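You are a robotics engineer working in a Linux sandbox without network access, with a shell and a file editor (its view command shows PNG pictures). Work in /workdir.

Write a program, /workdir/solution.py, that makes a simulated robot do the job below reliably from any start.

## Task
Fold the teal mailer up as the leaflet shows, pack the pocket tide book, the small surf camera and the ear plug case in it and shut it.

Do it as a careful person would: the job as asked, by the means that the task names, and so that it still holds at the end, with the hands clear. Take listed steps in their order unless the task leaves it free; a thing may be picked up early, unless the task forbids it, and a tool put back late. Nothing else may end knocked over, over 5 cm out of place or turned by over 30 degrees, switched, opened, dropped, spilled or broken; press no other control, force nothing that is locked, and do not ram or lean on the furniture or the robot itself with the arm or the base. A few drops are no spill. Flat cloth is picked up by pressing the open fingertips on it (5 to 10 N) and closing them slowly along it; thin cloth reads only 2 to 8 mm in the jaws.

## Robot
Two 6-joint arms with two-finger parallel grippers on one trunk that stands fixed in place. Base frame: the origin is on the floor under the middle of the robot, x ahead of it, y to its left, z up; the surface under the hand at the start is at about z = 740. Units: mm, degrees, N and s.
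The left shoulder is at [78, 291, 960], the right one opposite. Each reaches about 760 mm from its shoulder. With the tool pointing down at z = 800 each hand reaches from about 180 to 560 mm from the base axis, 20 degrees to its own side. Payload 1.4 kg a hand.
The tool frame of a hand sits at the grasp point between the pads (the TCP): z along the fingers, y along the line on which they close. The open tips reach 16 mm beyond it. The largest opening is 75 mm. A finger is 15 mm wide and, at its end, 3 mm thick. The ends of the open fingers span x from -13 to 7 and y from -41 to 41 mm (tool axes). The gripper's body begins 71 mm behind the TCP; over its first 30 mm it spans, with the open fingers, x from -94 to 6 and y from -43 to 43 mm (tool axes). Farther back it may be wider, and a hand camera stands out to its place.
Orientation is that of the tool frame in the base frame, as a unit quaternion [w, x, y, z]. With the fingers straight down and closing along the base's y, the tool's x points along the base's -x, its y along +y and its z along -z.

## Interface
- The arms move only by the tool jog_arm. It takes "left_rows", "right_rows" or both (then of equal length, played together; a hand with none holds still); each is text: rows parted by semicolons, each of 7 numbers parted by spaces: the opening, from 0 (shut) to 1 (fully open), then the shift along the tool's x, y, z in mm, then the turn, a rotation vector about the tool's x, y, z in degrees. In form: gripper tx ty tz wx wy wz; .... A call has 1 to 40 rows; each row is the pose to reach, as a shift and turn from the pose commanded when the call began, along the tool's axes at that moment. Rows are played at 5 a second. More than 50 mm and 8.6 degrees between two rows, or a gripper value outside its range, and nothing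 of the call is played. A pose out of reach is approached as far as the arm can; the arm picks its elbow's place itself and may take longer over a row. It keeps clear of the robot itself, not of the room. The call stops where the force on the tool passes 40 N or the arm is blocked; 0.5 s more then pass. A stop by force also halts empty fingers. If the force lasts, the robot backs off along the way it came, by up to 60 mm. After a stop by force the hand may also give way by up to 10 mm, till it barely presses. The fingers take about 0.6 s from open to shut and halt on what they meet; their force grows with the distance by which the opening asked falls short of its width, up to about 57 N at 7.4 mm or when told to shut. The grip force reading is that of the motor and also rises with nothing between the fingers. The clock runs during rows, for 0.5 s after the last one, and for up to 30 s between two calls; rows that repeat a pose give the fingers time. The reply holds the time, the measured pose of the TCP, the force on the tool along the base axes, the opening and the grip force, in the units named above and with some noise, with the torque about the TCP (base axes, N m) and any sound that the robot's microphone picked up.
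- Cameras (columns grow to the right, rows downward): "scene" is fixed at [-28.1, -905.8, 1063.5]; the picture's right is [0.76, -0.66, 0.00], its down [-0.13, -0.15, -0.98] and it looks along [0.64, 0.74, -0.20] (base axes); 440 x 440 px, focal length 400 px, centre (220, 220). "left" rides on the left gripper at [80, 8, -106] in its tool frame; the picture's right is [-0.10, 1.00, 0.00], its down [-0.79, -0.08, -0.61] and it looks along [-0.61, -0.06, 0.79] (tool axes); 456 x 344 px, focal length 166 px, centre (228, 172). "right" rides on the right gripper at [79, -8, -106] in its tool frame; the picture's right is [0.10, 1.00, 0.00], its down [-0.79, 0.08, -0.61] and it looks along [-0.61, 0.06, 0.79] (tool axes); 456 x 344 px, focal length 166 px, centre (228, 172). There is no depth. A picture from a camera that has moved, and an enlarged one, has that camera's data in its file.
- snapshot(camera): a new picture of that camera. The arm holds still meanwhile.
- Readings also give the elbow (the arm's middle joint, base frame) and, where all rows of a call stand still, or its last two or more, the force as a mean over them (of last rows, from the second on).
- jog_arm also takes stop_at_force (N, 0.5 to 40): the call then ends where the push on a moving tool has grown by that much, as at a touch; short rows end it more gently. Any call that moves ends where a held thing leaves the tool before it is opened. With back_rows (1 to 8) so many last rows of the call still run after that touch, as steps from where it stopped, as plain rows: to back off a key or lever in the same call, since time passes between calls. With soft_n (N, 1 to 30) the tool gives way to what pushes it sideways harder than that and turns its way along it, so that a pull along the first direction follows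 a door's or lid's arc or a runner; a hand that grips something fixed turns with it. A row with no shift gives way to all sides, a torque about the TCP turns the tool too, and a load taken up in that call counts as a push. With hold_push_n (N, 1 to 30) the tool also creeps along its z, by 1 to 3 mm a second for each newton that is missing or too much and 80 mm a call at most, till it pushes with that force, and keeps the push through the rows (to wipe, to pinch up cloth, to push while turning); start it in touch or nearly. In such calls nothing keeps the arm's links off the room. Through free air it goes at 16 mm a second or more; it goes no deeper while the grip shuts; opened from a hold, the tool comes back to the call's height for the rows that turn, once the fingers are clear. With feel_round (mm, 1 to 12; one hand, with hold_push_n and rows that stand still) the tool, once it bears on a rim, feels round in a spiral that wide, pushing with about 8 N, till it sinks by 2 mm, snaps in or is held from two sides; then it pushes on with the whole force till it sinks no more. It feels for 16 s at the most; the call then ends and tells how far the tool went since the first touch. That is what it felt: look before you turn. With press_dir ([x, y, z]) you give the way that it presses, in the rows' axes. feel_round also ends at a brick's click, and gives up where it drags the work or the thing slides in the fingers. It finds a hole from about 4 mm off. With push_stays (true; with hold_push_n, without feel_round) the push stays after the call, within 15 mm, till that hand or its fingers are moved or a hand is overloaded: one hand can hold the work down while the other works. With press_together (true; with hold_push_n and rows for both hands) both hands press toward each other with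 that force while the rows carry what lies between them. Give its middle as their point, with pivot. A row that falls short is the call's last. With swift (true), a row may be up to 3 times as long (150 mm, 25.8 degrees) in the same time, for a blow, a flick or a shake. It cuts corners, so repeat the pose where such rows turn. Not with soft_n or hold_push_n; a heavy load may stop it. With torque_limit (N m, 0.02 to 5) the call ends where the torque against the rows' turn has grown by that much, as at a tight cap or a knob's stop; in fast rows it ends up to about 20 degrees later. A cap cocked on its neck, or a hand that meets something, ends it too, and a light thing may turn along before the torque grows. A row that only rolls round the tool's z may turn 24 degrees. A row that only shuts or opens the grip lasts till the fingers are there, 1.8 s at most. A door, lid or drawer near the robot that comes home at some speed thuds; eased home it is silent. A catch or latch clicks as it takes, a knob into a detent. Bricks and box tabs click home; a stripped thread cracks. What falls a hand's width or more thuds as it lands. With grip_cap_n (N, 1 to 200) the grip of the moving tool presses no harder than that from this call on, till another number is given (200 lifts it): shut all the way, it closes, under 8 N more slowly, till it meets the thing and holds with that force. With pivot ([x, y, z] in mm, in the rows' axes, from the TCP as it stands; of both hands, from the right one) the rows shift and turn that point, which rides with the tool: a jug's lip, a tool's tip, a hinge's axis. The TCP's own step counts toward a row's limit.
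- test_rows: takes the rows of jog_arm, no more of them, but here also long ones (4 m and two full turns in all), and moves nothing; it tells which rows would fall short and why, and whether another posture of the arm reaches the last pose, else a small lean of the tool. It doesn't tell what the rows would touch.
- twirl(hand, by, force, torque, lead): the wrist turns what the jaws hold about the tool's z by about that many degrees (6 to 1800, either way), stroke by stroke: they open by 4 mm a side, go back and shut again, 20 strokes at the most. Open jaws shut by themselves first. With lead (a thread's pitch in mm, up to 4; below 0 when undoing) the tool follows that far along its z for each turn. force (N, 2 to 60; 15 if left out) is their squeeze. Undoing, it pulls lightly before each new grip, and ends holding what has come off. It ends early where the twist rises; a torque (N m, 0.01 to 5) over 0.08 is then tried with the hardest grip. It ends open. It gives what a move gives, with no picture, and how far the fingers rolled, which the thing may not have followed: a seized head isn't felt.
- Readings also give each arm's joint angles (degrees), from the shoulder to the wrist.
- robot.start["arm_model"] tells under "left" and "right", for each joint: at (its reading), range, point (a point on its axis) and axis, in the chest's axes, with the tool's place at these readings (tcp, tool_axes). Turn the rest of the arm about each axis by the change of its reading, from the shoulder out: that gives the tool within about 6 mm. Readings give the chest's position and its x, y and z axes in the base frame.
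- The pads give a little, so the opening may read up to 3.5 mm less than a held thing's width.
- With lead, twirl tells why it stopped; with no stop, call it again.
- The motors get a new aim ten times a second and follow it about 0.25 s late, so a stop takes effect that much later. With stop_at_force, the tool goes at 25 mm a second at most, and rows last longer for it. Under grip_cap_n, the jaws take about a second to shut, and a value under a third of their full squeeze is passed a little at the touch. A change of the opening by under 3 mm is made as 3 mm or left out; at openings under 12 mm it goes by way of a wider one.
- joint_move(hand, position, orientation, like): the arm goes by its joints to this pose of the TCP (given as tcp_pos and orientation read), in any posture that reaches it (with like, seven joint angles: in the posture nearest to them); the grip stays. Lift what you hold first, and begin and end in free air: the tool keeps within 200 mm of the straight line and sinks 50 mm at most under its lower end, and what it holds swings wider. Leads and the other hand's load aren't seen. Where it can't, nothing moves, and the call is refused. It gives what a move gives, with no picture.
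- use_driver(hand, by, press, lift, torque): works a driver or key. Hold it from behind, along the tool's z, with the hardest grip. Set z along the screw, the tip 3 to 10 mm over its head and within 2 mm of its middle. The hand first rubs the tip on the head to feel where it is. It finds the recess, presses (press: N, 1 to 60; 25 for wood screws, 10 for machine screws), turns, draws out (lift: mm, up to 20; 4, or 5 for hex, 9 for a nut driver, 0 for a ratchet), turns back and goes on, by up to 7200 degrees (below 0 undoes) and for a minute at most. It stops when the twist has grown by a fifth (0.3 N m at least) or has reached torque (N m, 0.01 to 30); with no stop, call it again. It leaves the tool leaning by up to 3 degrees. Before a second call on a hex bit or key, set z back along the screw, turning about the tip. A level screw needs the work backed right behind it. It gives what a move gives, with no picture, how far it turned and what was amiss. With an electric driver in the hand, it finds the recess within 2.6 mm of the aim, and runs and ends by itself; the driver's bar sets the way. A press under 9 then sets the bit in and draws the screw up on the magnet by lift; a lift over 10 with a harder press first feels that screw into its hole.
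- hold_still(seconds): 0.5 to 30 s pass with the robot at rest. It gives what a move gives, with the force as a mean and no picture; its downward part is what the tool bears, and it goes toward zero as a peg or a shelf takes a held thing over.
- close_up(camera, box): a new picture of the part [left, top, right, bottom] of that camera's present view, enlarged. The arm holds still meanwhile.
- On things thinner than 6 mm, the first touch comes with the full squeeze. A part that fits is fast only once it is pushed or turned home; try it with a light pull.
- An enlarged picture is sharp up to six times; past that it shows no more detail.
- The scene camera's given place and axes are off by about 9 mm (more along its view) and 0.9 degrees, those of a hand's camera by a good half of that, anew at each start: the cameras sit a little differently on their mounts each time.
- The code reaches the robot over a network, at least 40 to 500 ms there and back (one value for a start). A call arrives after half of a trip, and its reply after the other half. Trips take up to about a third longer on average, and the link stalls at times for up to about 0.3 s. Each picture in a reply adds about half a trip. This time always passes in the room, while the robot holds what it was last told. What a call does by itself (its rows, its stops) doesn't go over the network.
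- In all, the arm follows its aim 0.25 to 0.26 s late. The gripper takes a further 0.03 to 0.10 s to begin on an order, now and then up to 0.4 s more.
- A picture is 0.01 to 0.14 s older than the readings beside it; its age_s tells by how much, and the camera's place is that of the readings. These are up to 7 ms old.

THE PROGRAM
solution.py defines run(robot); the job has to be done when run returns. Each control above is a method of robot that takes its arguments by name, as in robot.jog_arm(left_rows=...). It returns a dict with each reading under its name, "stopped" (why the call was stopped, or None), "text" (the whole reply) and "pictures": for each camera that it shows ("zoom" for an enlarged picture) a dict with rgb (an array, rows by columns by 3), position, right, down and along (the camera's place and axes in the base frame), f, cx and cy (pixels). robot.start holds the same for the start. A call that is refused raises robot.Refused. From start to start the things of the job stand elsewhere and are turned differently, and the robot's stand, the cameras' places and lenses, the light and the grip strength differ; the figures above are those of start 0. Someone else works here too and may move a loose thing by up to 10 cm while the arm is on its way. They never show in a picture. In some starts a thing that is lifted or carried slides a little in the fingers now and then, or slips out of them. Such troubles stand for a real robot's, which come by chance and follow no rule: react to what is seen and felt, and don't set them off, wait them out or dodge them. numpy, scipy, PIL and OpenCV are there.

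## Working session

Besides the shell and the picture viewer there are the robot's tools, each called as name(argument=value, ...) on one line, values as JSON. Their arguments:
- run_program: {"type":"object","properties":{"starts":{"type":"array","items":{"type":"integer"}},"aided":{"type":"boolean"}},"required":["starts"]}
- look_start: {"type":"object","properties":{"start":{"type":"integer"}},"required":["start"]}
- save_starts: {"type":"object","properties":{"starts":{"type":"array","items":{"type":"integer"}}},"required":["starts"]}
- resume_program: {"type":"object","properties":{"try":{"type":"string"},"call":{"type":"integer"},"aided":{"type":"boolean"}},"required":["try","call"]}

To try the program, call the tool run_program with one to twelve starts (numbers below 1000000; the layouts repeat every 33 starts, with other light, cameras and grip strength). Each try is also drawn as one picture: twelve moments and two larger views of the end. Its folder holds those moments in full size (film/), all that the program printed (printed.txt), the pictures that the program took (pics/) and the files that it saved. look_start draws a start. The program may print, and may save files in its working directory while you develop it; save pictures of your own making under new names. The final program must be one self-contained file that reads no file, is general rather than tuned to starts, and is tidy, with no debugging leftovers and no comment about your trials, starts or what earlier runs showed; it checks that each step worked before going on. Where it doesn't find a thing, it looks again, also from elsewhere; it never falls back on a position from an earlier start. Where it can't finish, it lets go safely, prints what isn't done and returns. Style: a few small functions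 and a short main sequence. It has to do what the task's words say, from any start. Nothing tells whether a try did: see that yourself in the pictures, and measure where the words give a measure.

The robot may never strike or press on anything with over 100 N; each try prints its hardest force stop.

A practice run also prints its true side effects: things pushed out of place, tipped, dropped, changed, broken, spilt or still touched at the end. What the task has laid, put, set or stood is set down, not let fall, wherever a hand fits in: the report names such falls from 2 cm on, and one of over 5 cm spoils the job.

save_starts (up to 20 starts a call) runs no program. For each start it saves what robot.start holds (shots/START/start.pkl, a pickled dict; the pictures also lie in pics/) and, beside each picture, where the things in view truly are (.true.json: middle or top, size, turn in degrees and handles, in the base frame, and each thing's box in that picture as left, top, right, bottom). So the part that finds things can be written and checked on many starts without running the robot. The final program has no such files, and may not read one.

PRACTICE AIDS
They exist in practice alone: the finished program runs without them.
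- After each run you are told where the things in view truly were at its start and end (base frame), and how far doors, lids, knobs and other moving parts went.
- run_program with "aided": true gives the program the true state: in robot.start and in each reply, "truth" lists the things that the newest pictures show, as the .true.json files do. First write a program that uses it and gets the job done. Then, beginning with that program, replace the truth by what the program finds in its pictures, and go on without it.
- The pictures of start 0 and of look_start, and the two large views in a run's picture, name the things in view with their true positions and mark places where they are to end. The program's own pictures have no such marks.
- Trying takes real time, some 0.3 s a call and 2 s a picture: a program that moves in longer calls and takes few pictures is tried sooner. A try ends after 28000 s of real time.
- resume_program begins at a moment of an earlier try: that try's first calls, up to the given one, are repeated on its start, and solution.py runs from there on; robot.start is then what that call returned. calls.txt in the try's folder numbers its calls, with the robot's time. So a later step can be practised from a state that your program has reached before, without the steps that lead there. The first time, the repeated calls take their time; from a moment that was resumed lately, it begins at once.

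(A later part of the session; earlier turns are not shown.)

run_program(starts=[300,301,302,303,304,305,306,307,308,309,310,311])

```text
start 300: the program ran to its end; ended at 1415 s after 841 calls; force stops 0; side effects: none; picture: runs/133_start300/film.png
truly, at the start (base frame, mm): teal mailer middle [395.0, 125.0, 741.0], turned -108.0 degrees; pocket tide book middle [588.0, 416.0, 748.0], turned 66.0 degrees; teal mailer inside top [399.0, 124.0, 743.0], turned -108.0 degrees; small surf camera middle [556.0, -96.0, 752.0], turned 126.0 degrees; ear plug case middle [589.0, 275.0, 749.0], turned -17.0 degrees; teal mailer right front ear middle [281.0, 45.0, 741.0], turned to -0.0 degrees (shut 90.0, open 0.0); teal mailer left front ear middle [348.0, 257.0, 741.0], turned to -0.0 degrees (shut 90.0, open 0.0); teal mailer right wall top middle [347.0, -25.0, 741.0], turned to 0.0 degrees (shut 90.0, open 0.0); teal mailer right inner wall middle [337.0, -57.0, 741.0], turned to 0.0 degrees (shut 90.0, open 0.0); teal mailer right outer wall middle [358.0, 9.0, 741.0], turned to -0.0 degrees (shut 90.0, open 0.0); teal mailer left inner wall middle [453.0, 308.0, 741.0], turned to 0.0 degrees (shut 90.0, open 0.0); teal mailer left wall top middle [442.0, 275.0, 741.0], turned to 0.0 degrees (shut 90.0, open 0.0); teal mailer left outer wall middle [432.0, 242.0, 741.0], turned to -0.0 degrees (shut 90.0, open 0.0); teal mailer front wall middle [314.0, 151.0, 741.0], turned to 0.0 degrees (shut 90.0, open 0.0); teal mailer right back ear middle [441.0, -6.0, 741.0], turned to 0.0 degrees (shut 90.0, open 0.0); teal mailer left back ear middle [509.0, 206.0, 741.0], turned to 0.0 degrees (shut 90.0, open 0.0)
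truly, at the end (base frame, mm): teal mailer middle [442.0, 111.0, 741.0], turned -88.0 degrees; teal mailer inside top [446.0, 112.0, 743.0], turned -88.0 degrees; small surf camera middle [419.0, 139.0, 755.0], turned 93.0 degrees; teal mailer left wall top middle [439.0, 199.0, 804.0], turned to 91.2 degrees (shut 90.0, open 0.0); teal mailer left front ear middle [408.0, 198.0, 772.0], turned to 89.5 degrees (shut 90.0, open 0.0); teal mailer left outer wall middle [439.0, 202.0, 773.0], turned to 89.6 degrees (shut 90.0, open 0.0); teal mailer left inner wall middle [439.0, 195.0, 773.0], turned to 88.2 degrees (shut 90.0, open 0.0); teal mailer left lid wing middle [440.0, 190.0, 779.0], turned to 93.1 degrees (shut 90.0, open 0.0); teal mailer left back ear middle [469.0, 200.0, 771.0], turned to 89.5 degrees (shut 90.0, open 0.0); teal mailer front wall middle [387.0, 110.0, 773.0], turned to 89.3 degrees (shut 90.0, open 0.0); teal mailer tuck flap middle [390.0, 110.0, 772.0], turned to 88.2 degrees (shut 90.0, open 0.0); teal mailer lid middle [442.0, 111.0, 802.0], turned to 91.4 degrees (shut 90.0, open 0.0); teal mailer back wall middle [495.0, 113.0, 773.0], turned to 91.1 degrees (shut 90.0, open 0.0); teal mailer right wall top middle [445.0, 24.0, 805.0], turned to 89.6 degrees (shut 90.0, open 0.0); teal mailer right front ear middle [414.0, 23.0, 772.0], turned to 89.5 degrees (shut 90.0, open 0.0); teal mailer right lid wing middle [446.0, 32.0, 779.0], turned to 89.1 degrees (shut 90.0, open 0.0)
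truly, parts that move: teal mailer right front ear turns from 90 (shut) to 0 (open) degrees: -0 at the start, -11.8 to 154.8 on the way, 89.5 at the end; teal mailer left front ear turns from 90 (shut) to 0 (open) degrees: -0 at the start, -11.8 to 155.4 on the way, 89.5 at the end; teal mailer right wall top turns from 90 (shut) to 0 (open) degrees: 0 at the start, 0 to 98.6 on the way, 89.6 at the end; teal mailer right inner wall turns from 90 (shut) to 0 (open) degrees: 0 at the start, -0.1 to 110.3 on the way, 89.8 at the end; teal mailer right outer wall turns from 90 (shut) to 0 (open) degrees: -0 at the start, -0 to 90.5 on the way, 89.6 at the end; teal mailer left inner wall turns from 90 (shut) to 0 (open) degrees: 0 at the start, -0.2 to 98.7 on the way, 88.2 at the end; teal mailer left wall top turns from 90 (shut) to 0 (open) degrees: 0 at the start, -0.1 to 98.8 on the way, 91.2 at the end; teal mailer left outer wall turns from 90 (shut) to 0 (open) degrees: -0 at the start, -0 to 90.4 on the way, 89.6 at the end
The mailer is folded, packed and shut.

start 301: the program ran to its end; ended at 1673 s after 870 calls; force stops 0; side effects: none; picture: runs/133_start301/film.png
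truly, at the start (base frame, mm): teal mailer middle [522.0, -15.0, 741.0], turned 123.0 degrees; pocket tide book middle [661.0, 318.0, 748.0], turned -180.0 degrees; teal mailer inside top [519.0, -18.0, 743.0], turned 123.0 degrees; small surf camera middle [537.0, -226.0, 752.0], turned -72.0 degrees; ear plug case middle [397.0, 285.0, 749.0], turned -96.0 degrees; teal mailer right inner wall middle [417.0, 145.0, 741.0], turned to 0.0 degrees (shut 90.0, open 0.0); teal mailer right wall top middle [436.0, 116.0, 741.0], turned to 0.0 degrees (shut 90.0, open 0.0); teal mailer right outer wall middle [455.0, 87.0, 741.0], turned to -0.0 degrees (shut 90.0, open 0.0); teal mailer right back ear middle [391.0, 31.0, 741.0], turned to 0.0 degrees (shut 90.0, open 0.0); teal mailer tuck flap middle [314.0, -152.0, 741.0], turned to -0.0 degrees (shut 90.0, open 0.0); teal mailer right front ear middle [531.0, 124.0, 741.0], turned to -0.0 degrees (shut 90.0, open 0.0); teal mailer right lid wing middle [324.0, -23.0, 741.0], turned to 0.0 degrees (shut 90.0, open 0.0); teal mailer lid middle [381.0, -108.0, 741.0], turned to -0.0 degrees (shut 90.0, open 0.0); teal mailer back wall middle [451.0, -62.0, 741.0], turned to -0.0 degrees (shut 90.0, open 0.0); teal mailer left lid wing middle [437.0, -194.0, 741.0], turned to 0.0 degrees (shut 90.0, open 0.0); teal mailer front wall middle [593.0, 31.0, 741.0], turned to 0.0 degrees (shut 90.0, open 0.0)
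truly, at the end (base frame, mm): teal mailer middle [450.0, 95.0, 741.0], turned -95.0 degrees; teal mailer inside top [454.0, 95.0, 743.0], turned -95.0 degrees; small surf camera middle [430.0, 126.0, 755.0], turned 83.0 degrees; teal mailer left wall top middle [457.0, 183.0, 805.0], turned to 89.3 degrees (shut 90.0, open 0.0); teal mailer left front ear middle [426.0, 185.0, 772.0], turned to 89.5 degrees (shut 90.0, open 0.0); teal mailer left outer wall middle [457.0, 186.0, 773.0], turned to 89.6 degrees (shut 90.0, open 0.0); teal mailer left inner wall middle [457.0, 179.0, 774.0], turned to 90.1 degrees (shut 90.0, open 0.0); teal mailer left back ear middle [486.0, 180.0, 771.0], turned to 89.5 degrees (shut 90.0, open 0.0); teal mailer front wall middle [396.0, 100.0, 773.0], turned to 89.3 degrees (shut 90.0, open 0.0); teal mailer tuck flap middle [399.0, 99.0, 772.0], turned to 88.4 degrees (shut 90.0, open 0.0); teal mailer lid middle [450.0, 95.0, 802.0], turned to 91.2 degrees (shut 90.0, open 0.0); teal mailer back wall middle [503.0, 91.0, 773.0], turned to 91.1 degrees (shut 90.0, open 0.0); teal mailer right wall top middle [443.0, 8.0, 805.0], turned to 89.2 degrees (shut 90.0, open 0.0); teal mailer right front ear middle [412.0, 10.0, 772.0], turned to 89.5 degrees (shut 90.0, open 0.0); teal mailer right lid wing middle [445.0, 17.0, 779.0], turned to 92.5 degrees (shut 90.0, open 0.0)
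truly, parts that move: teal mailer right inner wall turns from 90 (shut) to 0 (open) degrees: 0 at the start, -0.1 to 113.1 on the way, 90.1 at the end; teal mailer right wall top turns from 90 (shut) to 0 (open) degrees: 0 at the start, 0 to 98.6 on the way, 89.2 at the end; teal mailer right outer wall turns from 90 (shut) to 0 (open) degrees: -0 at the start, -0 to 90.5 on the way, 89.6 at the end; teal mailer right back ear turns from 90 (shut) to 0 (open) degrees: 0 at the start, -31.3 to 155.9 on the way, 89.5 at the end; teal mailer tuck flap turns from 90 (shut) to 0 (open) degrees: -0 at the start, -1.5 to 134.9 on the way, 88.4 at the end; teal mailer right front ear turns from 90 (shut) to 0 (open) degrees: -0 at the start, -13.6 to 154.5 on the way, 89.5 at the end; teal mailer right lid wing turns from 90 (shut) to 0 (open) degrees: 0 at the start, 0 to 155.9 on the way, 92.5 at the end; teal mailer lid turns from 90 (shut) to 0 (open) degrees: -0 at the start, -5.1 to 91.4 on the way, 91.2 at the end
Step not achieved at attempt 1: raising the front wall
The mailer is folded, packed and shut.

start 302: the program ran to its end; ended at 1697 s after 845 calls; force stops 0; side effects: none; picture: runs/133_start302/film.png
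truly, at the start (base frame, mm): teal mailer middle [333.0, 43.0, 741.0], turned 44.0 degrees; pocket tide book middle [524.0, 318.0, 748.0], turned -80.0 degrees; teal mailer inside top [330.0, 46.0, 743.0], turned 44.0 degrees; small surf camera middle [343.0, -202.0, 752.0], turned -120.0 degrees; ear plug case middle [499.0, 466.0, 749.0], turned -45.0 degrees; teal mailer left outer wall middle [245.0, -42.0, 741.0], turned to -0.0 degrees (shut 90.0, open 0.0); teal mailer left wall top middle [220.0, -66.0, 741.0], turned to 0.0 degrees (shut 90.0, open 0.0); teal mailer left front ear middle [312.0, -94.0, 741.0], turned to -0.0 degrees (shut 90.0, open 0.0); teal mailer left inner wall middle [196.0, -90.0, 741.0], turned to 0.0 degrees (shut 90.0, open 0.0); teal mailer left back ear middle [195.0, 26.0, 741.0], turned to 0.0 degrees (shut 90.0, open 0.0); teal mailer front wall middle [393.0, -18.0, 741.0], turned to 0.0 degrees (shut 90.0, open 0.0); teal mailer back wall middle [274.0, 105.0, 741.0], turned to -0.0 degrees (shut 90.0, open 0.0); teal mailer left lid wing middle [141.0, 94.0, 741.0], turned to 0.0 degrees (shut 90.0, open 0.0); teal mailer lid middle [215.0, 165.0, 741.0], turned to -0.0 degrees (shut 90.0, open 0.0); teal mailer right front ear middle [472.0, 60.0, 741.0], turned to -0.0 degrees (shut 90.0, open 0.0); teal mailer right outer wall middle [421.0, 129.0, 741.0], turned to -0.0 degrees (shut 90.0, open 0.0)
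truly, at the end (base frame, mm): teal mailer middle [446.0, 101.0, 741.0], turned -91.0 degrees; teal mailer inside top [450.0, 101.0, 743.0], turned -91.0 degrees; small surf camera middle [421.0, 126.0, 755.0], turned -90.0 degrees; teal mailer left wall top middle [447.0, 189.0, 805.0], turned to 89.5 degrees (shut 90.0, open 0.0); teal mailer left front ear middle [417.0, 190.0, 772.0], turned to 89.5 degrees (shut 90.0, open 0.0); teal mailer left outer wall middle [447.0, 192.0, 773.0], turned to 89.6 degrees (shut 90.0, open 0.0); teal mailer left inner wall middle [447.0, 185.0, 774.0], turned to 89.9 degrees (shut 90.0, open 0.0); teal mailer left back ear middle [477.0, 189.0, 771.0], turned to 89.5 degrees (shut 90.0, open 0.0); teal mailer front wall middle [391.0, 102.0, 773.0], turned to 89.2 degrees (shut 90.0, open 0.0); teal mailer tuck flap middle [395.0, 102.0, 772.0], turned to 88.2 degrees (shut 90.0, open 0.0); teal mailer lid middle [446.0, 101.0, 802.0], turned to 91.4 degrees (shut 90.0, open 0.0); leaflet middle [635.0, -290.0, 873.0], turned -106.0 degrees; teal mailer back wall middle [499.0, 101.0, 773.0], turned to 91.1 degrees (shut 90.0, open 0.0); teal mailer right wall top middle [444.0, 14.0, 805.0], turned to 89.6 degrees (shut 90.0, open 0.0); teal mailer right front ear middle [414.0, 14.0, 772.0], turned to 89.7 degrees (shut 90.0, open 0.0); teal mailer right lid wing middle [446.0, 24.0, 779.0], turned to 94.0 degrees (shut 90.0, open 0.0)
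truly, parts that move: teal mailer left outer wall turns from 90 (shut) to 0 (open) degrees: -0 at the start, -0 to 90.4 on the way, 89.6 at the end; teal mailer left wall top turns from 90 (shut) to 0 (open) degrees: 0 at the start, -0.1 to 99.4 on the way, 89.5 at the end; teal mailer left front ear turns from 90 (shut) to 0 (open) degrees: -0 at the start, -13.5 to 158.4 on the way, 89.5 at the end; teal mailer left inner wall turns from 90 (shut) to 0 (open) degrees: 0 at the start, 0 to 109.4 on the way, 89.9 at the end; teal mailer left back ear turns from 90 (shut) to 0 (open) degrees: 0 at the start, -55 to 153.8 on the way, 89.5 at the end; teal mailer front wall turns from 90 (shut) to 0 (open) degrees: 0 at the start, 0 to 142.1 on the way, 89.2 at the end; teal mailer back wall turns from 90 (shut) to 0 (open) degrees: -0 at the start, -0 to 154 on the way, 91.1 at the end; teal mailer left lid wing turns from 90 (shut) to 0 (open) degrees: 0 at the start, 0 to 150.2 on the way, 89 at the end
Step not achieved at attempt 1: raising the front wall
The mailer is folded, packed and shut.

start 303: the program ran to its end; ended at 1570 s after 938 calls; force stops 2, the hardest at 40 N; side effects: none; picture: runs/133_start303/film.png
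truly, at the start (base frame, mm): teal mailer middle [321.0, 35.0, 741.0], turned -76.0 degrees; pocket tide book middle [402.0, 311.0, 748.0], turned -6.0 degrees; teal mailer inside top [325.0, 36.0, 743.0], turned -76.0 degrees; small surf camera middle [285.0, -328.0, 752.0], turned -20.0 degrees; ear plug case middle [293.0, 347.0, 749.0], turned 110.0 degrees; teal mailer right outer wall middle [350.0, -84.0, 741.0], turned to -0.0 degrees (shut 90.0, open 0.0); teal mailer right wall top middle [358.0, -118.0, 741.0], turned to 0.0 degrees (shut 90.0, open 0.0); teal mailer right front ear middle [265.0, -93.0, 741.0], turned to -0.0 degrees (shut 90.0, open 0.0); teal mailer right inner wall middle [366.0, -152.0, 741.0], turned to 0.0 degrees (shut 90.0, open 0.0); teal mailer right back ear middle [429.0, -54.0, 741.0], turned to 0.0 degrees (shut 90.0, open 0.0); teal mailer front wall middle [238.0, 15.0, 741.0], turned to 0.0 degrees (shut 90.0, open 0.0); teal mailer left inner wall middle [276.0, 221.0, 741.0], turned to 0.0 degrees (shut 90.0, open 0.0); teal mailer left wall top middle [284.0, 188.0, 741.0], turned to 0.0 degrees (shut 90.0, open 0.0); teal mailer back wall middle [404.0, 55.0, 741.0], turned to -0.0 degrees (shut 90.0, open 0.0); teal mailer left outer wall middle [292.0, 154.0, 741.0], turned to -0.0 degrees (shut 90.0, open 0.0); teal mailer left back ear middle [377.0, 163.0, 741.0], turned to 0.0 degrees (shut 90.0, open 0.0)
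truly, at the end (base frame, mm): teal mailer middle [453.0, 88.0, 741.0], turned -92.0 degrees; pocket tide book middle [456.0, 45.0, 751.0], turned 0.0 degrees; teal mailer inside top [457.0, 88.0, 743.0], turned -92.0 degrees; ear plug case middle [477.0, 112.0, 752.0], turned 7.0 degrees; teal mailer left wall top middle [456.0, 176.0, 805.0], turned to 88.4 degrees (shut 90.0, open 0.0); teal mailer left outer wall middle [456.0, 179.0, 773.0], turned to 89.6 degrees (shut 90.0, open 0.0); teal mailer left inner wall middle [456.0, 172.0, 774.0], turned to 90.9 degrees (shut 90.0, open 0.0); teal mailer front wall middle [398.0, 90.0, 773.0], turned to 89.3 degrees (shut 90.0, open 0.0); teal mailer tuck flap middle [401.0, 90.0, 772.0], turned to 88.3 degrees (shut 90.0, open 0.0); teal mailer lid middle [453.0, 88.0, 802.0], turned to 91.3 degrees (shut 90.0, open 0.0); leaflet middle [656.0, -384.0, 873.0], turned -88.0 degrees; teal mailer back wall middle [506.0, 86.0, 773.0], turned to 91.1 degrees (shut 90.0, open 0.0); teal mailer right wall top middle [450.0, 0.0, 805.0], turned to 88.8 degrees (shut 90.0, open 0.0); teal mailer right lid wing middle [451.0, 10.0, 779.0], turned to 93.4 degrees (shut 90.0, open 0.0)
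truly, parts that move: teal mailer right outer wall turns from 90 (shut) to 0 (open) degrees: -0 at the start, -0 to 90.4 on the way, 89.6 at the end; teal mailer right wall top turns from 90 (shut) to 0 (open) degrees: 0 at the start, -0.2 to 98.6 on the way, 88.8 at the end; teal mailer right front ear turns from 90 (shut) to 0 (open) degrees: -0 at the start, -13.6 to 149.6 on the way, 89.5 at the end; teal mailer right inner wall turns from 90 (shut) to 0 (open) degrees: 0 at the start, 0 to 111.3 on the way, 90.5 at the end; teal mailer right back ear turns from 90 (shut) to 0 (open) degrees: 0 at the start, -51.7 to 158.1 on the way, 89.5 at the end; teal mailer front wall turns from 90 (shut) to 0 (open) degrees: 0 at the start, 0 to 142.6 on the way, 89.3 at the end; teal mailer left inner wall turns from 90 (shut) to 0 (open) degrees: 0 at the start, -0.1 to 108.5 on the way, 90.9 at the end; teal mailer left wall top turns from 90 (shut) to 0 (open) degrees: 0 at the start, -0.1 to 99 on the way, 88.4 at the end
Trouble: stopped in row 5 (left hand): the force on the tool passed its limit at 40 N (the readings are from after the stop); the commanded pose is now the measured one
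Step not achieved at attempt 1: placing the blank
Step not achieved at attempt 1: raising the back wall
Trouble: stopped in row 11 (left hand): the force on the tool passed its limit at 40 N (the readings are from after the stop); the commanded pose is now the measured one
Step not achieved at attempt 1: raising the front wall
The mailer is folded, packed and shut.

start 304: the program ran to its end; ended at 1501 s after 850 calls; force stops 0; side effects: none; picture: runs/133_start304/film.png
truly, at the start (base frame, mm): teal mailer middle [384.0, -16.0, 741.0], turned -21.0 degrees; pocket tide book middle [490.0, 318.0, 748.0], turned -153.0 degrees; teal mailer inside top [386.0, -12.0, 743.0], turned -21.0 degrees; small surf camera middle [338.0, -390.0, 752.0], turned -108.0 degrees; ear plug case middle [346.0, 307.0, 749.0], turned -91.0 degrees; teal mailer left back ear middle [310.0, 102.0, 741.0], turned to 0.0 degrees (shut 90.0, open 0.0); teal mailer left front ear middle [250.0, -55.0, 741.0], turned to -0.0 degrees (shut 90.0, open 0.0); teal mailer left lid wing middle [348.0, 179.0, 741.0], turned to 0.0 degrees (shut 90.0, open 0.0); teal mailer front wall middle [354.0, -96.0, 741.0], turned to 0.0 degrees (shut 90.0, open 0.0); teal mailer left outer wall middle [270.0, 27.0, 741.0], turned to -0.0 degrees (shut 90.0, open 0.0); teal mailer left wall top middle [237.0, 40.0, 741.0], turned to -0.0 degrees (shut 90.0, open 0.0); teal mailer back wall middle [415.0, 64.0, 741.0], turned to -0.0 degrees (shut 90.0, open 0.0); teal mailer left inner wall middle [205.0, 52.0, 741.0], turned to -0.0 degrees (shut 90.0, open 0.0); teal mailer lid middle [444.0, 142.0, 741.0], turned to -0.0 degrees (shut 90.0, open 0.0); teal mailer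 tuck flap middle [473.0, 217.0, 741.0], turned to -0.0 degrees (shut 90.0, open 0.0); teal mailer right front ear middle [459.0, -134.0, 741.0], turned to -0.0 degrees (shut 90.0, open 0.0)
truly, at the end (base frame, mm): teal mailer middle [449.0, 122.0, 741.0], turned -90.0 degrees; teal mailer inside top [453.0, 122.0, 743.0], turned -90.0 degrees; small surf camera middle [428.0, 146.0, 755.0], turned -89.0 degrees; teal mailer left wall top middle [449.0, 209.0, 805.0], turned to 89.7 degrees (shut 90.0, open 0.0); teal mailer left front ear middle [418.0, 209.0, 772.0], turned to 89.5 degrees (shut 90.0, open 0.0); teal mailer left outer wall middle [449.0, 213.0, 773.0], turned to 89.6 degrees (shut 90.0, open 0.0); teal mailer left inner wall middle [449.0, 206.0, 774.0], turned to 89.7 degrees (shut 90.0, open 0.0); teal mailer left lid wing middle [450.0, 200.0, 779.0], turned to 93.1 degrees (shut 90.0, open 0.0); teal mailer left back ear middle [478.0, 209.0, 771.0], turned to 89.5 degrees (shut 90.0, open 0.0); teal mailer front wall middle [394.0, 122.0, 773.0], turned to 89.2 degrees (shut 90.0, open 0.0); teal mailer tuck flap middle [397.0, 122.0, 772.0], turned to 88.2 degrees (shut 90.0, open 0.0); teal mailer lid middle [449.0, 122.0, 802.0], turned to 91.4 degrees (shut 90.0, open 0.0); teal mailer back wall middle [502.0, 122.0, 773.0], turned to 91.1 degrees (shut 90.0, open 0.0); teal mailer right wall top middle [449.0, 34.0, 805.0], turned to 84.5 degrees (shut 90.0, open 0.0); teal mailer right front ear middle [418.0, 34.0, 772.0], turned to 89.5 degrees (shut 90.0, open 0.0); teal mailer right lid wing middle [450.0, 44.0, 779.0], turned to 94.0 degrees (shut 90.0, open 0.0)
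truly, parts that move: teal mailer left back ear turns from 90 (shut) to 0 (open) degrees: 0 at the start, -37.4 to 157.3 on the way, 89.5 at the end; teal mailer left front ear turns from 90 (shut) to 0 (open) degrees: -0 at the start, -11.2 to 154.2 on the way, 89.5 at the end; teal mailer left lid wing turns from 90 (shut) to 0 (open) degrees: 0 at the start, -0.1 to 158 on the way, 93.1 at the end; teal mailer front wall turns from 90 (shut) to 0 (open) degrees: 0 at the start, 0 to 141.8 on the way, 89.2 at the end; teal mailer left outer wall turns from 90 (shut) to 0 (open) degrees: -0 at the start, -0 to 90.4 on the way, 89.6 at the end; teal mailer left wall top turns from 90 (shut) to 0 (open) degrees: -0 at the start, -0 to 98.7 on the way, 89.7 at the end; teal mailer back wall turns from 90 (shut) to 0 (open) degrees: -0 at the start, -0 to 149.2 on the way, 91.1 at the end; teal mailer left inner wall turns from 90 (shut) to 0 (open) degrees: -0 at the start, -0 to 107.5 on the way, 89.7 at the end
Step not achieved at attempt 1: packing the camera
The mailer is folded, packed and shut.

start 305: the program ran to its end; ended at 1939 s after 891 calls; force stops 0; side effects: none; picture: runs/133_start305/film.png
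truly, at the start (base frame, mm): teal mailer middle [474.0, 177.0, 741.0], turned -142.0 degrees; pocket tide book middle [391.0, 387.0, 748.0], turned 94.0 degrees; teal mailer inside top [476.0, 174.0, 743.0], turned -142.0 degrees; small surf camera middle [417.0, -70.0, 752.0], turned 123.0 degrees; ear plug case middle [591.0, 426.0, 749.0], turned -5.0 degrees; teal mailer right inner wall middle [323.0, 59.0, 741.0], turned to -0.0 degrees (shut 90.0, open 0.0); teal mailer right wall top middle [350.0, 80.0, 741.0], turned to -0.0 degrees (shut 90.0, open 0.0); teal mailer right outer wall middle [377.0, 101.0, 741.0], turned to -0.0 degrees (shut 90.0, open 0.0); teal mailer right front ear middle [334.0, 174.0, 741.0], turned to -0.0 degrees (shut 90.0, open 0.0); teal mailer right back ear middle [438.0, 42.0, 741.0], turned to 0.0 degrees (shut 90.0, open 0.0); teal mailer front wall middle [421.0, 244.0, 741.0], turned to 0.0 degrees (shut 90.0, open 0.0); teal mailer right lid wing middle [498.0, -20.0, 741.0], turned to 0.0 degrees (shut 90.0, open 0.0); teal mailer back wall middle [527.0, 110.0, 741.0], turned to -0.0 degrees (shut 90.0, open 0.0); teal mailer left front ear middle [509.0, 312.0, 741.0], turned to -0.0 degrees (shut 90.0, open 0.0); teal mailer lid middle [579.0, 44.0, 741.0], turned to -0.0 degrees (shut 90.0, open 0.0); teal mailer left outer wall middle [570.0, 253.0, 741.0], turned to -0.0 degrees (shut 90.0, open 0.0)
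truly, at the end (base frame, mm): teal mailer middle [445.0, 87.0, 741.0], turned -94.0 degrees; teal mailer inside top [449.0, 87.0, 743.0], turned -94.0 degrees; small surf camera middle [426.0, 112.0, 755.0], turned 87.0 degrees; teal mailer left wall top middle [452.0, 174.0, 805.0], turned to 90.1 degrees (shut 90.0, open 0.0); teal mailer left front ear middle [421.0, 177.0, 772.0], turned to 89.5 degrees (shut 90.0, open 0.0); teal mailer left outer wall middle [452.0, 178.0, 773.0], turned to 89.6 degrees (shut 90.0, open 0.0); teal mailer left inner wall middle [452.0, 171.0, 774.0], turned to 89.3 degrees (shut 90.0, open 0.0); teal mailer left lid wing middle [452.0, 164.0, 779.0], turned to 95.1 degrees (shut 90.0, open 0.0); teal mailer left back ear middle [481.0, 172.0, 771.0], turned to 89.5 degrees (shut 90.0, open 0.0); teal mailer front wall middle [391.0, 91.0, 773.0], turned to 89.4 degrees (shut 90.0, open 0.0); teal mailer tuck flap middle [394.0, 91.0, 772.0], turned to 88.1 degrees (shut 90.0, open 0.0); teal mailer lid middle [446.0, 87.0, 802.0], turned to 91.5 degrees (shut 90.0, open 0.0); teal mailer back wall middle [498.0, 83.0, 773.0], turned to 91.0 degrees (shut 90.0, open 0.0); teal mailer right wall top middle [439.0, -1.0, 805.0], turned to 89.3 degrees (shut 90.0, open 0.0); teal mailer right front ear middle [408.0, 2.0, 772.0], turned to 89.5 degrees (shut 90.0, open 0.0); teal mailer right lid wing middle [441.0, 8.0, 779.0], turned to 90.5 degrees (shut 90.0, open 0.0)
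truly, parts that move: teal mailer right inner wall turns from 90 (shut) to 0 (open) degrees: -0 at the start, -0.2 to 112.2 on the way, 90.1 at the end; teal mailer right wall top turns from 90 (shut) to 0 (open) degrees: -0 at the start, -0.4 to 98.2 on the way, 89.3 at the end; teal mailer right outer wall turns from 90 (shut) to 0 (open) degrees: -0 at the start, -0 to 90.4 on the way, 89.6 at the end; teal mailer right front ear turns from 90 (shut) to 0 (open) degrees: -0 at the start, -21.3 to 158.6 on the way, 89.5 at the end; teal mailer right back ear turns from 90 (shut) to 0 (open) degrees: 0 at the start, -30.1 to 151.1 on the way, 89.5 at the end; teal mailer front wall turns from 90 (shut) to 0 (open) degrees: 0 at the start, 0 to 145.8 on the way, 89.4 at the end; teal mailer right lid wing turns from 90 (shut) to 0 (open) degrees: 0 at the start, 0 to 155.6 on the way, 90.5 at the end; teal mailer back wall turns from 90 (shut) to 0 (open) degrees: -0 at the start, -0.2 to 147.6 on the way, 91 at the end
Step not achieved at attempt 1: raising the front wall
The mailer is folded, packed and shut.

start 306: the program ran to its end; ended at 1420 s after 801 calls; force stops 0; side effects: none; picture: runs/133_start306/film.png
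truly, at the start (base frame, mm): teal mailer middle [394.0, -67.0, 741.0], turned -76.0 degrees; pocket tide book middle [475.0, 265.0, 748.0], turned 149.0 degrees; teal mailer inside top [398.0, -66.0, 743.0], turned -76.0 degrees; small surf camera middle [335.0, -362.0, 752.0], turned -117.0 degrees; ear plug case middle [301.0, 332.0, 749.0], turned 177.0 degrees; teal mailer left inner wall middle [347.0, 118.0, 741.0], turned to 0.0 degrees (shut 90.0, open 0.0); teal mailer left wall top middle [355.0, 85.0, 741.0], turned to 0.0 degrees (shut 90.0, open 0.0); teal mailer left outer wall middle [364.0, 51.0, 741.0], turned to -0.0 degrees (shut 90.0, open 0.0); teal mailer front wall middle [312.0, -89.0, 741.0], turned to 0.0 degrees (shut 90.0, open 0.0); teal mailer left back ear middle [448.0, 61.0, 741.0], turned to 0.0 degrees (shut 90.0, open 0.0); teal mailer right front ear middle [341.0, -196.0, 741.0], turned to -0.0 degrees (shut 90.0, open 0.0); teal mailer left front ear middle [285.0, 19.0, 741.0], turned to -0.0 degrees (shut 90.0, open 0.0); teal mailer right outer wall middle [425.0, -186.0, 741.0], turned to -0.0 degrees (shut 90.0, open 0.0); teal mailer right wall top middle [434.0, -220.0, 741.0], turned to 0.0 degrees (shut 90.0, open 0.0); teal mailer left lid wing middle [533.0, 74.0, 741.0], turned to 0.0 degrees (shut 90.0, open 0.0); teal mailer back wall middle [477.0, -46.0, 741.0], turned to -0.0 degrees (shut 90.0, open 0.0)
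truly, at the end (base frame, mm): teal mailer middle [448.0, 104.0, 741.0], turned -94.0 degrees; teal mailer inside top [452.0, 104.0, 743.0], turned -94.0 degrees; small surf camera middle [428.0, 133.0, 755.0], turned -95.0 degrees; teal mailer left wall top middle [454.0, 192.0, 805.0], turned to 88.5 degrees (shut 90.0, open 0.0); teal mailer left front ear middle [423.0, 194.0, 772.0], turned to 89.5 degrees (shut 90.0, open 0.0); teal mailer left outer wall middle [454.0, 195.0, 773.0], turned to 89.6 degrees (shut 90.0, open 0.0); teal mailer left inner wall middle [454.0, 188.0, 774.0], turned to 90.9 degrees (shut 90.0, open 0.0); teal mailer left lid wing middle [454.0, 182.0, 779.0], turned to 95.5 degrees (shut 90.0, open 0.0); teal mailer left back ear middle [483.0, 190.0, 771.0], turned to 89.5 degrees (shut 90.0, open 0.0); leaflet middle [601.0, -421.0, 873.0], turned -91.0 degrees; teal mailer front wall middle [394.0, 108.0, 773.0], turned to 89.3 degrees (shut 90.0, open 0.0); teal mailer tuck flap middle [397.0, 108.0, 772.0], turned to 88.2 degrees (shut 90.0, open 0.0); teal mailer lid middle [449.0, 104.0, 802.0], turned to 91.4 degrees (shut 90.0, open 0.0); teal mailer back wall middle [502.0, 101.0, 773.0], turned to 91.1 degrees (shut 90.0, open 0.0); teal mailer right wall top middle [443.0, 17.0, 805.0], turned to 84.7 degrees (shut 90.0, open 0.0); teal mailer right front ear middle [413.0, 19.0, 772.0], turned to 89.5 degrees (shut 90.0, open 0.0)
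truly, parts that move: teal mailer left inner wall turns from 90 (shut) to 0 (open) degrees: 0 at the start, -0.1 to 109.2 on the way, 90.9 at the end; teal mailer left wall top turns from 90 (shut) to 0 (open) degrees: 0 at the start, -0.3 to 98.7 on the way, 88.5 at the end; teal mailer left outer wall turns from 90 (shut) to 0 (open) degrees: -0 at the start, -0 to 90.4 on the way, 89.6 at the end; teal mailer front wall turns from 90 (shut) to 0 (open) degrees: 0 at the start, 0 to 142.2 on the way, 89.3 at the end; teal mailer left back ear turns from 90 (shut) to 0 (open) degrees: 0 at the start, -52.6 to 172 on the way, 89.5 at the end; teal mailer right front ear turns from 90 (shut) to 0 (open) degrees: -0 at the start, -13.8 to 154.5 on the way, 89.5 at the end; teal mailer left front ear turns from 90 (shut) to 0 (open) degrees: -0 at the start, -13.8 to 154.1 on the way, 89.5 at the end; teal mailer right outer wall turns from 90 (shut) to 0 (open) degrees: -0 at the start, -0 to 90.5 on the way, 89.6 at the end
The mailer is folded, packed and shut.

start 307: the program ran to its end; ended at 1548 s after 839 calls; force stops 0; side effects: none; picture: runs/133_start307/film.png
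truly, at the start (base frame, mm): teal mailer middle [455.0, 133.0, 741.0], turned -82.0 degrees; pocket tide book middle [445.0, 435.0, 748.0], turned 107.0 degrees; teal mailer inside top [459.0, 133.0, 743.0], turned -82.0 degrees; small surf camera middle [388.0, -269.0, 752.0], turned -25.0 degrees; ear plug case middle [537.0, 351.0, 749.0], turned -85.0 degrees; teal mailer right front ear middle [387.0, 11.0, 741.0], turned to -0.0 degrees (shut 90.0, open 0.0); teal mailer front wall middle [370.0, 121.0, 741.0], turned to 0.0 degrees (shut 90.0, open 0.0); teal mailer left front ear middle [356.0, 231.0, 741.0], turned to -0.0 degrees (shut 90.0, open 0.0); teal mailer right outer wall middle [472.0, 11.0, 741.0], turned to -0.0 degrees (shut 90.0, open 0.0); teal mailer right wall top middle [476.0, -23.0, 741.0], turned to 0.0 degrees (shut 90.0, open 0.0); teal mailer right inner wall middle [481.0, -57.0, 741.0], turned to 0.0 degrees (shut 90.0, open 0.0); teal mailer left wall top middle [433.0, 288.0, 741.0], turned to 0.0 degrees (shut 90.0, open 0.0); teal mailer left outer wall middle [438.0, 254.0, 741.0], turned to -0.0 degrees (shut 90.0, open 0.0); teal mailer left inner wall middle [428.0, 322.0, 741.0], turned to 0.0 degrees (shut 90.0, open 0.0); teal mailer right back ear middle [553.0, 34.0, 741.0], turned to 0.0 degrees (shut 90.0, open 0.0); teal mailer left back ear middle [523.0, 254.0, 741.0], turned to 0.0 degrees (shut 90.0, open 0.0)
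truly, at the end (base frame, mm): teal mailer middle [447.0, 114.0, 741.0], turned -90.0 degrees; teal mailer inside top [451.0, 114.0, 743.0], turned -90.0 degrees; small surf camera middle [427.0, 141.0, 755.0], turned 89.0 degrees; teal mailer left wall top middle [448.0, 202.0, 805.0], turned to 89.6 degrees (shut 90.0, open 0.0); teal mailer left front ear middle [417.0, 202.0, 772.0], turned to 89.5 degrees (shut 90.0, open 0.0); teal mailer left outer wall middle [448.0, 205.0, 773.0], turned to 89.6 degrees (shut 90.0, open 0.0); teal mailer left inner wall middle [448.0, 198.0, 774.0], turned to 89.8 degrees (shut 90.0, open 0.0); teal mailer left lid wing middle [449.0, 190.0, 779.0], turned to 100.0 degrees (shut 90.0, open 0.0); teal mailer left back ear middle [477.0, 202.0, 771.0], turned to 89.5 degrees (shut 90.0, open 0.0); teal mailer front wall middle [393.0, 115.0, 773.0], turned to 89.2 degrees (shut 90.0, open 0.0); teal mailer tuck flap middle [396.0, 115.0, 772.0], turned to 88.2 degrees (shut 90.0, open 0.0); teal mailer lid middle [448.0, 114.0, 802.0], turned to 91.3 degrees (shut 90.0, open 0.0); teal mailer back wall middle [501.0, 114.0, 773.0], turned to 91.2 degrees (shut 90.0, open 0.0); teal mailer right wall top middle [447.0, 27.0, 805.0], turned to 84.9 degrees (shut 90.0, open 0.0); teal mailer right front ear middle [416.0, 27.0, 772.0], turned to 89.5 degrees (shut 90.0, open 0.0); teal mailer right lid wing middle [448.0, 35.0, 779.0], turned to 89.6 degrees (shut 90.0, open 0.0)
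truly, parts that move: teal mailer right front ear turns from 90 (shut) to 0 (open) degrees: -0 at the start, -11.7 to 153.6 on the way, 89.5 at the end; teal mailer front wall turns from 90 (shut) to 0 (open) degrees: 0 at the start, 0 to 142.1 on the way, 89.2 at the end; teal mailer left front ear turns from 90 (shut) to 0 (open) degrees: -0 at the start, -11.7 to 154.9 on the way, 89.5 at the end; teal mailer right outer wall turns from 90 (shut) to 0 (open) degrees: -0 at the start, -0 to 90.4 on the way, 89.6 at the end; teal mailer right wall top turns from 90 (shut) to 0 (open) degrees: 0 at the start, 0 to 98.6 on the way, 84.9 at the end; teal mailer right inner wall turns from 90 (shut) to 0 (open) degrees: 0 at the start, 0 to 113 on the way, 94.4 at the end; teal mailer left wall top turns from 90 (shut) to 0 (open) degrees: 0 at the start, -0.1 to 98.4 on the way, 89.6 at the end; teal mailer left outer wall turns from 90 (shut) to 0 (open) degrees: -0 at the start, -0 to 90.4 on the way, 89.6 at the end
The mailer is folded, packed and shut.

start 308: the program ran to its end; ended at 1424 s after 840 calls; force stops 0; side effects: none; picture: runs/133_start308/film.png
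truly, at the start (base frame, mm): teal mailer middle [401.0, 217.0, 741.0], turned -132.0 degrees; pocket tide book middle [459.0, 499.0, 748.0], turned 111.0 degrees; teal mailer inside top [404.0, 215.0, 743.0], turned -132.0 degrees; small surf camera middle [271.0, -278.0, 752.0], turned -51.0 degrees; ear plug case middle [246.0, 299.0, 749.0], turned 113.0 degrees; teal mailer right inner wall middle [273.0, 74.0, 741.0], turned to 0.0 degrees (shut 90.0, open 0.0); teal mailer right wall top middle [296.0, 100.0, 741.0], turned to 0.0 degrees (shut 90.0, open 0.0); teal mailer right outer wall middle [319.0, 126.0, 741.0], turned to -0.0 degrees (shut 90.0, open 0.0); teal mailer right back ear middle [389.0, 78.0, 741.0], turned to 0.0 degrees (shut 90.0, open 0.0); teal mailer front wall middle [337.0, 274.0, 741.0], turned to 0.0 degrees (shut 90.0, open 0.0); teal mailer left front ear middle [412.0, 356.0, 741.0], turned to -0.0 degrees (shut 90.0, open 0.0); teal mailer right front ear middle [264.0, 190.0, 741.0], turned to -0.0 degrees (shut 90.0, open 0.0); teal mailer right lid wing middle [459.0, 28.0, 741.0], turned to 0.0 degrees (shut 90.0, open 0.0); teal mailer back wall middle [465.0, 160.0, 741.0], turned to -0.0 degrees (shut 90.0, open 0.0); teal mailer left outer wall middle [482.0, 309.0, 741.0], turned to -0.0 degrees (shut 90.0, open 0.0); teal mailer left wall top middle [505.0, 335.0, 741.0], turned to 0.0 degrees (shut 90.0, open 0.0)
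truly, at the end (base frame, mm): teal mailer middle [449.0, 117.0, 741.0], turned -90.0 degrees; teal mailer inside top [453.0, 117.0, 743.0], turned -90.0 degrees; small surf camera middle [430.0, 138.0, 755.0], turned -89.0 degrees; teal mailer left wall top middle [449.0, 205.0, 805.0], turned to 90.1 degrees (shut 90.0, open 0.0); teal mailer left front ear middle [418.0, 204.0, 772.0], turned to 89.5 degrees (shut 90.0, open 0.0); teal mailer left outer wall middle [449.0, 208.0, 773.0], turned to 89.6 degrees (shut 90.0, open 0.0); teal mailer left inner wall middle [449.0, 201.0, 774.0], turned to 89.3 degrees (shut 90.0, open 0.0); teal mailer left lid wing middle [450.0, 195.0, 779.0], turned to 94.5 degrees (shut 90.0, open 0.0); teal mailer left back ear middle [479.0, 205.0, 771.0], turned to 89.5 degrees (shut 90.0, open 0.0); teal mailer front wall middle [395.0, 117.0, 773.0], turned to 89.2 degrees (shut 90.0, open 0.0); teal mailer tuck flap middle [398.0, 117.0, 772.0], turned to 88.2 degrees (shut 90.0, open 0.0); teal mailer lid middle [449.0, 117.0, 802.0], turned to 91.4 degrees (shut 90.0, open 0.0); teal mailer back wall middle [502.0, 117.0, 773.0], turned to 91.2 degrees (shut 90.0, open 0.0); teal mailer right wall top middle [449.0, 29.0, 805.0], turned to 89.4 degrees (shut 90.0, open 0.0); teal mailer right front ear middle [419.0, 29.0, 772.0], turned to 89.5 degrees (shut 90.0, open 0.0); teal mailer right lid wing middle [450.0, 37.0, 779.0], turned to 89.0 degrees (shut 90.0, open 0.0)
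truly, parts that move: teal mailer right inner wall turns from 90 (shut) to 0 (open) degrees: 0 at the start, 0 to 114.2 on the way, 90 at the end; teal mailer right wall top turns from 90 (shut) to 0 (open) degrees: 0 at the start, 0 to 98.7 on the way, 89.4 at the end; teal mailer right outer wall turns from 90 (shut) to 0 (open) degrees: -0 at the start, -0 to 90.4 on the way, 89.6 at the end; teal mailer right back ear turns from 90 (shut) to 0 (open) degrees: 0 at the start, -42.7 to 153.4 on the way, 89.5 at the end; teal mailer front wall turns from 90 (shut) to 0 (open) degrees: 0 at the start, 0 to 142.1 on the way, 89.2 at the end; teal mailer left front ear turns from 90 (shut) to 0 (open) degrees: -0 at the start, -11.8 to 156.6 on the way, 89.5 at the end; teal mailer right front ear turns from 90 (shut) to 0 (open) degrees: -0 at the start, -11.8 to 152.1 on the way, 89.5 at the end; teal mailer right lid wing turns from 90 (shut) to 0 (open) degrees: 0 at the start, -0.2 to 150.2 on the way, 89 at the end
The mailer is folded, packed and shut.

start 309: the program ran to its end; ended at 1599 s after 912 calls; force stops 0; side effects: none; picture: runs/133_start309/film.png
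truly, at the start (base frame, mm): teal mailer middle [288.0, -13.0, 741.0], turned -73.0 degrees; pocket tide book middle [371.0, 309.0, 748.0], turned 151.0 degrees; teal mailer inside top [291.0, -11.0, 743.0], turned -73.0 degrees; small surf camera middle [359.0, -267.0, 752.0], turned 152.0 degrees; ear plug case middle [289.0, 400.0, 749.0], turned 84.0 degrees; teal mailer left inner wall middle [231.0, 170.0, 741.0], turned to 0.0 degrees (shut 90.0, open 0.0); teal mailer left back ear middle [335.0, 119.0, 741.0], turned to 0.0 degrees (shut 90.0, open 0.0); teal mailer left wall top middle [241.0, 138.0, 741.0], turned to 0.0 degrees (shut 90.0, open 0.0); teal mailer left lid wing middle [419.0, 136.0, 741.0], turned to 0.0 degrees (shut 90.0, open 0.0); teal mailer left outer wall middle [251.0, 104.0, 741.0], turned to -0.0 degrees (shut 90.0, open 0.0); teal mailer front wall middle [206.0, -38.0, 741.0], turned to 0.0 degrees (shut 90.0, open 0.0); teal mailer right front ear middle [240.0, -144.0, 741.0], turned to -0.0 degrees (shut 90.0, open 0.0); teal mailer right outer wall middle [324.0, -130.0, 741.0], turned to -0.0 degrees (shut 90.0, open 0.0); teal mailer right wall top middle [334.0, -163.0, 741.0], turned to 0.0 degrees (shut 90.0, open 0.0); teal mailer back wall middle [369.0, 13.0, 741.0], turned to -0.0 degrees (shut 90.0, open 0.0); teal mailer right back ear middle [401.0, -94.0, 741.0], turned to 0.0 degrees (shut 90.0, open 0.0)
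truly, at the end (base frame, mm): teal mailer middle [458.0, 98.0, 741.0], turned -92.0 degrees; teal mailer inside top [462.0, 98.0, 743.0], turned -92.0 degrees; small surf camera middle [435.0, 119.0, 755.0], turned -90.0 degrees; teal mailer left wall top middle [461.0, 186.0, 805.0], turned to 86.0 degrees (shut 90.0, open 0.0); teal mailer left front ear middle [431.0, 187.0, 772.0], turned to 89.5 degrees (shut 90.0, open 0.0); teal mailer left outer wall middle [461.0, 189.0, 773.0], turned to 89.6 degrees (shut 90.0, open 0.0); teal mailer left inner wall middle [461.0, 182.0, 774.0], turned to 93.3 degrees (shut 90.0, open 0.0); teal mailer left back ear middle [491.0, 185.0, 771.0], turned to 89.5 degrees (shut 90.0, open 0.0); teal mailer front wall middle [404.0, 100.0, 773.0], turned to 89.3 degrees (shut 90.0, open 0.0); teal mailer tuck flap middle [407.0, 100.0, 772.0], turned to 88.3 degrees (shut 90.0, open 0.0); teal mailer lid middle [458.0, 98.0, 802.0], turned to 91.3 degrees (shut 90.0, open 0.0); leaflet middle [622.0, -409.0, 873.0], turned -91.0 degrees; teal mailer back wall middle [511.0, 96.0, 773.0], turned to 91.1 degrees (shut 90.0, open 0.0); teal mailer right wall top middle [455.0, 11.0, 805.0], turned to 89.6 degrees (shut 90.0, open 0.0); teal mailer right front ear middle [424.0, 12.0, 772.0], turned to 89.5 degrees (shut 90.0, open 0.0); teal mailer right lid wing middle [456.0, 18.0, 779.0], turned to 89.0 degrees (shut 90.0, open 0.0)
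truly, parts that move: teal mailer left inner wall turns from 90 (shut) to 0 (open) degrees: 0 at the start, -0.2 to 110.4 on the way, 93.3 at the end; teal mailer left back ear turns from 90 (shut) to 0 (open) degrees: 0 at the start, -57.7 to 162.6 on the way, 89.5 at the end; teal mailer left wall top turns from 90 (shut) to 0 (open) degrees: 0 at the start, -0.3 to 99.1 on the way, 86 at the end; teal mailer left lid wing turns from 90 (shut) to 0 (open) degrees: 0 at the start, 0 to 160.5 on the way, 93.8 at the end; teal mailer left outer wall turns from 90 (shut) to 0 (open) degrees: -0 at the start, -0 to 90.5 on the way, 89.6 at the end; teal mailer front wall turns from 90 (shut) to 0 (open) degrees: 0 at the start, 0 to 143.8 on the way, 89.3 at the end; teal mailer right front ear turns from 90 (shut) to 0 (open) degrees: -0 at the start, -16.3 to 153 on the way, 89.5 at the end; teal mailer right outer wall turns from 90 (shut) to 0 (open) degrees: -0 at the start, -0 to 90.5 on the way, 89.6 at the end
Trouble: stopped in row 5 (right hand): the arm was blocked; the commanded pose is now the measured one
Step not achieved at attempt 1: raising the front wall
Step not achieved at attempt 1: folding the lid's right wing
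The mailer is folded, packed and shut.

start 310: the program ran to its end; ended at 1650 s after 876 calls; force stops 0; side effects: none; picture: runs/133_start310/film.png
truly, at the start (base frame, mm): teal mailer middle [433.0, -20.0, 741.0], turned -111.0 degrees; pocket tide book middle [356.0, 221.0, 748.0], turned -168.0 degrees; teal mailer inside top [437.0, -22.0, 743.0], turned -111.0 degrees; small surf camera middle [539.0, -280.0, 752.0], turned 14.0 degrees; ear plug case middle [655.0, 131.0, 749.0], turned 66.0 degrees; teal mailer right front ear middle [315.0, -94.0, 741.0], turned to -0.0 degrees (shut 90.0, open 0.0); teal mailer right wall top middle [378.0, -167.0, 741.0], turned to 0.0 degrees (shut 90.0, open 0.0); teal mailer right inner wall middle [365.0, -199.0, 741.0], turned to 0.0 degrees (shut 90.0, open 0.0); teal mailer right outer wall middle [390.0, -135.0, 741.0], turned to -0.0 degrees (shut 90.0, open 0.0); teal mailer front wall middle [354.0, 10.0, 741.0], turned to 0.0 degrees (shut 90.0, open 0.0); teal mailer right back ear middle [473.0, -154.0, 741.0], turned to 0.0 degrees (shut 90.0, open 0.0); teal mailer back wall middle [513.0, -51.0, 741.0], turned to -0.0 degrees (shut 90.0, open 0.0); teal mailer right lid wing middle [556.0, -176.0, 741.0], turned to 0.0 degrees (shut 90.0, open 0.0); teal mailer left front ear middle [394.0, 114.0, 741.0], turned to -0.0 degrees (shut 90.0, open 0.0); teal mailer lid middle [592.0, -80.0, 741.0], turned to -0.0 degrees (shut 90.0, open 0.0); teal mailer left outer wall middle [477.0, 94.0, 741.0], turned to -0.0 degrees (shut 90.0, open 0.0)
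truly, at the end (base frame, mm): teal mailer middle [453.0, 97.0, 741.0], turned -98.0 degrees; teal mailer inside top [457.0, 97.0, 743.0], turned -98.0 degrees; small surf camera middle [435.0, 125.0, 755.0], turned 84.0 degrees; teal mailer left wall top middle [465.0, 184.0, 805.0], turned to 84.6 degrees (shut 90.0, open 0.0); teal mailer left front ear middle [435.0, 188.0, 772.0], turned to 89.5 degrees (shut 90.0, open 0.0); teal mailer left outer wall middle [465.0, 187.0, 773.0], turned to 89.6 degrees (shut 90.0, open 0.0); teal mailer left inner wall middle [464.0, 180.0, 774.0], turned to 94.7 degrees (shut 90.0, open 0.0); teal mailer left lid wing middle [465.0, 174.0, 779.0], turned to 94.6 degrees (shut 90.0, open 0.0); teal mailer left back ear middle [494.0, 180.0, 771.0], turned to 89.5 degrees (shut 90.0, open 0.0); teal mailer front wall middle [399.0, 104.0, 773.0], turned to 89.3 degrees (shut 90.0, open 0.0); teal mailer tuck flap middle [402.0, 104.0, 772.0], turned to 88.1 degrees (shut 90.0, open 0.0); teal mailer lid middle [453.0, 97.0, 802.0], turned to 91.4 degrees (shut 90.0, open 0.0); teal mailer back wall middle [506.0, 90.0, 773.0], turned to 91.1 degrees (shut 90.0, open 0.0); teal mailer right wall top middle [441.0, 10.0, 805.0], turned to 89.5 degrees (shut 90.0, open 0.0); teal mailer right front ear middle [411.0, 14.0, 772.0], turned to 89.5 degrees (shut 90.0, open 0.0); teal mailer right lid wing middle [444.0, 20.0, 779.0], turned to 95.4 degrees (shut 90.0, open 0.0)
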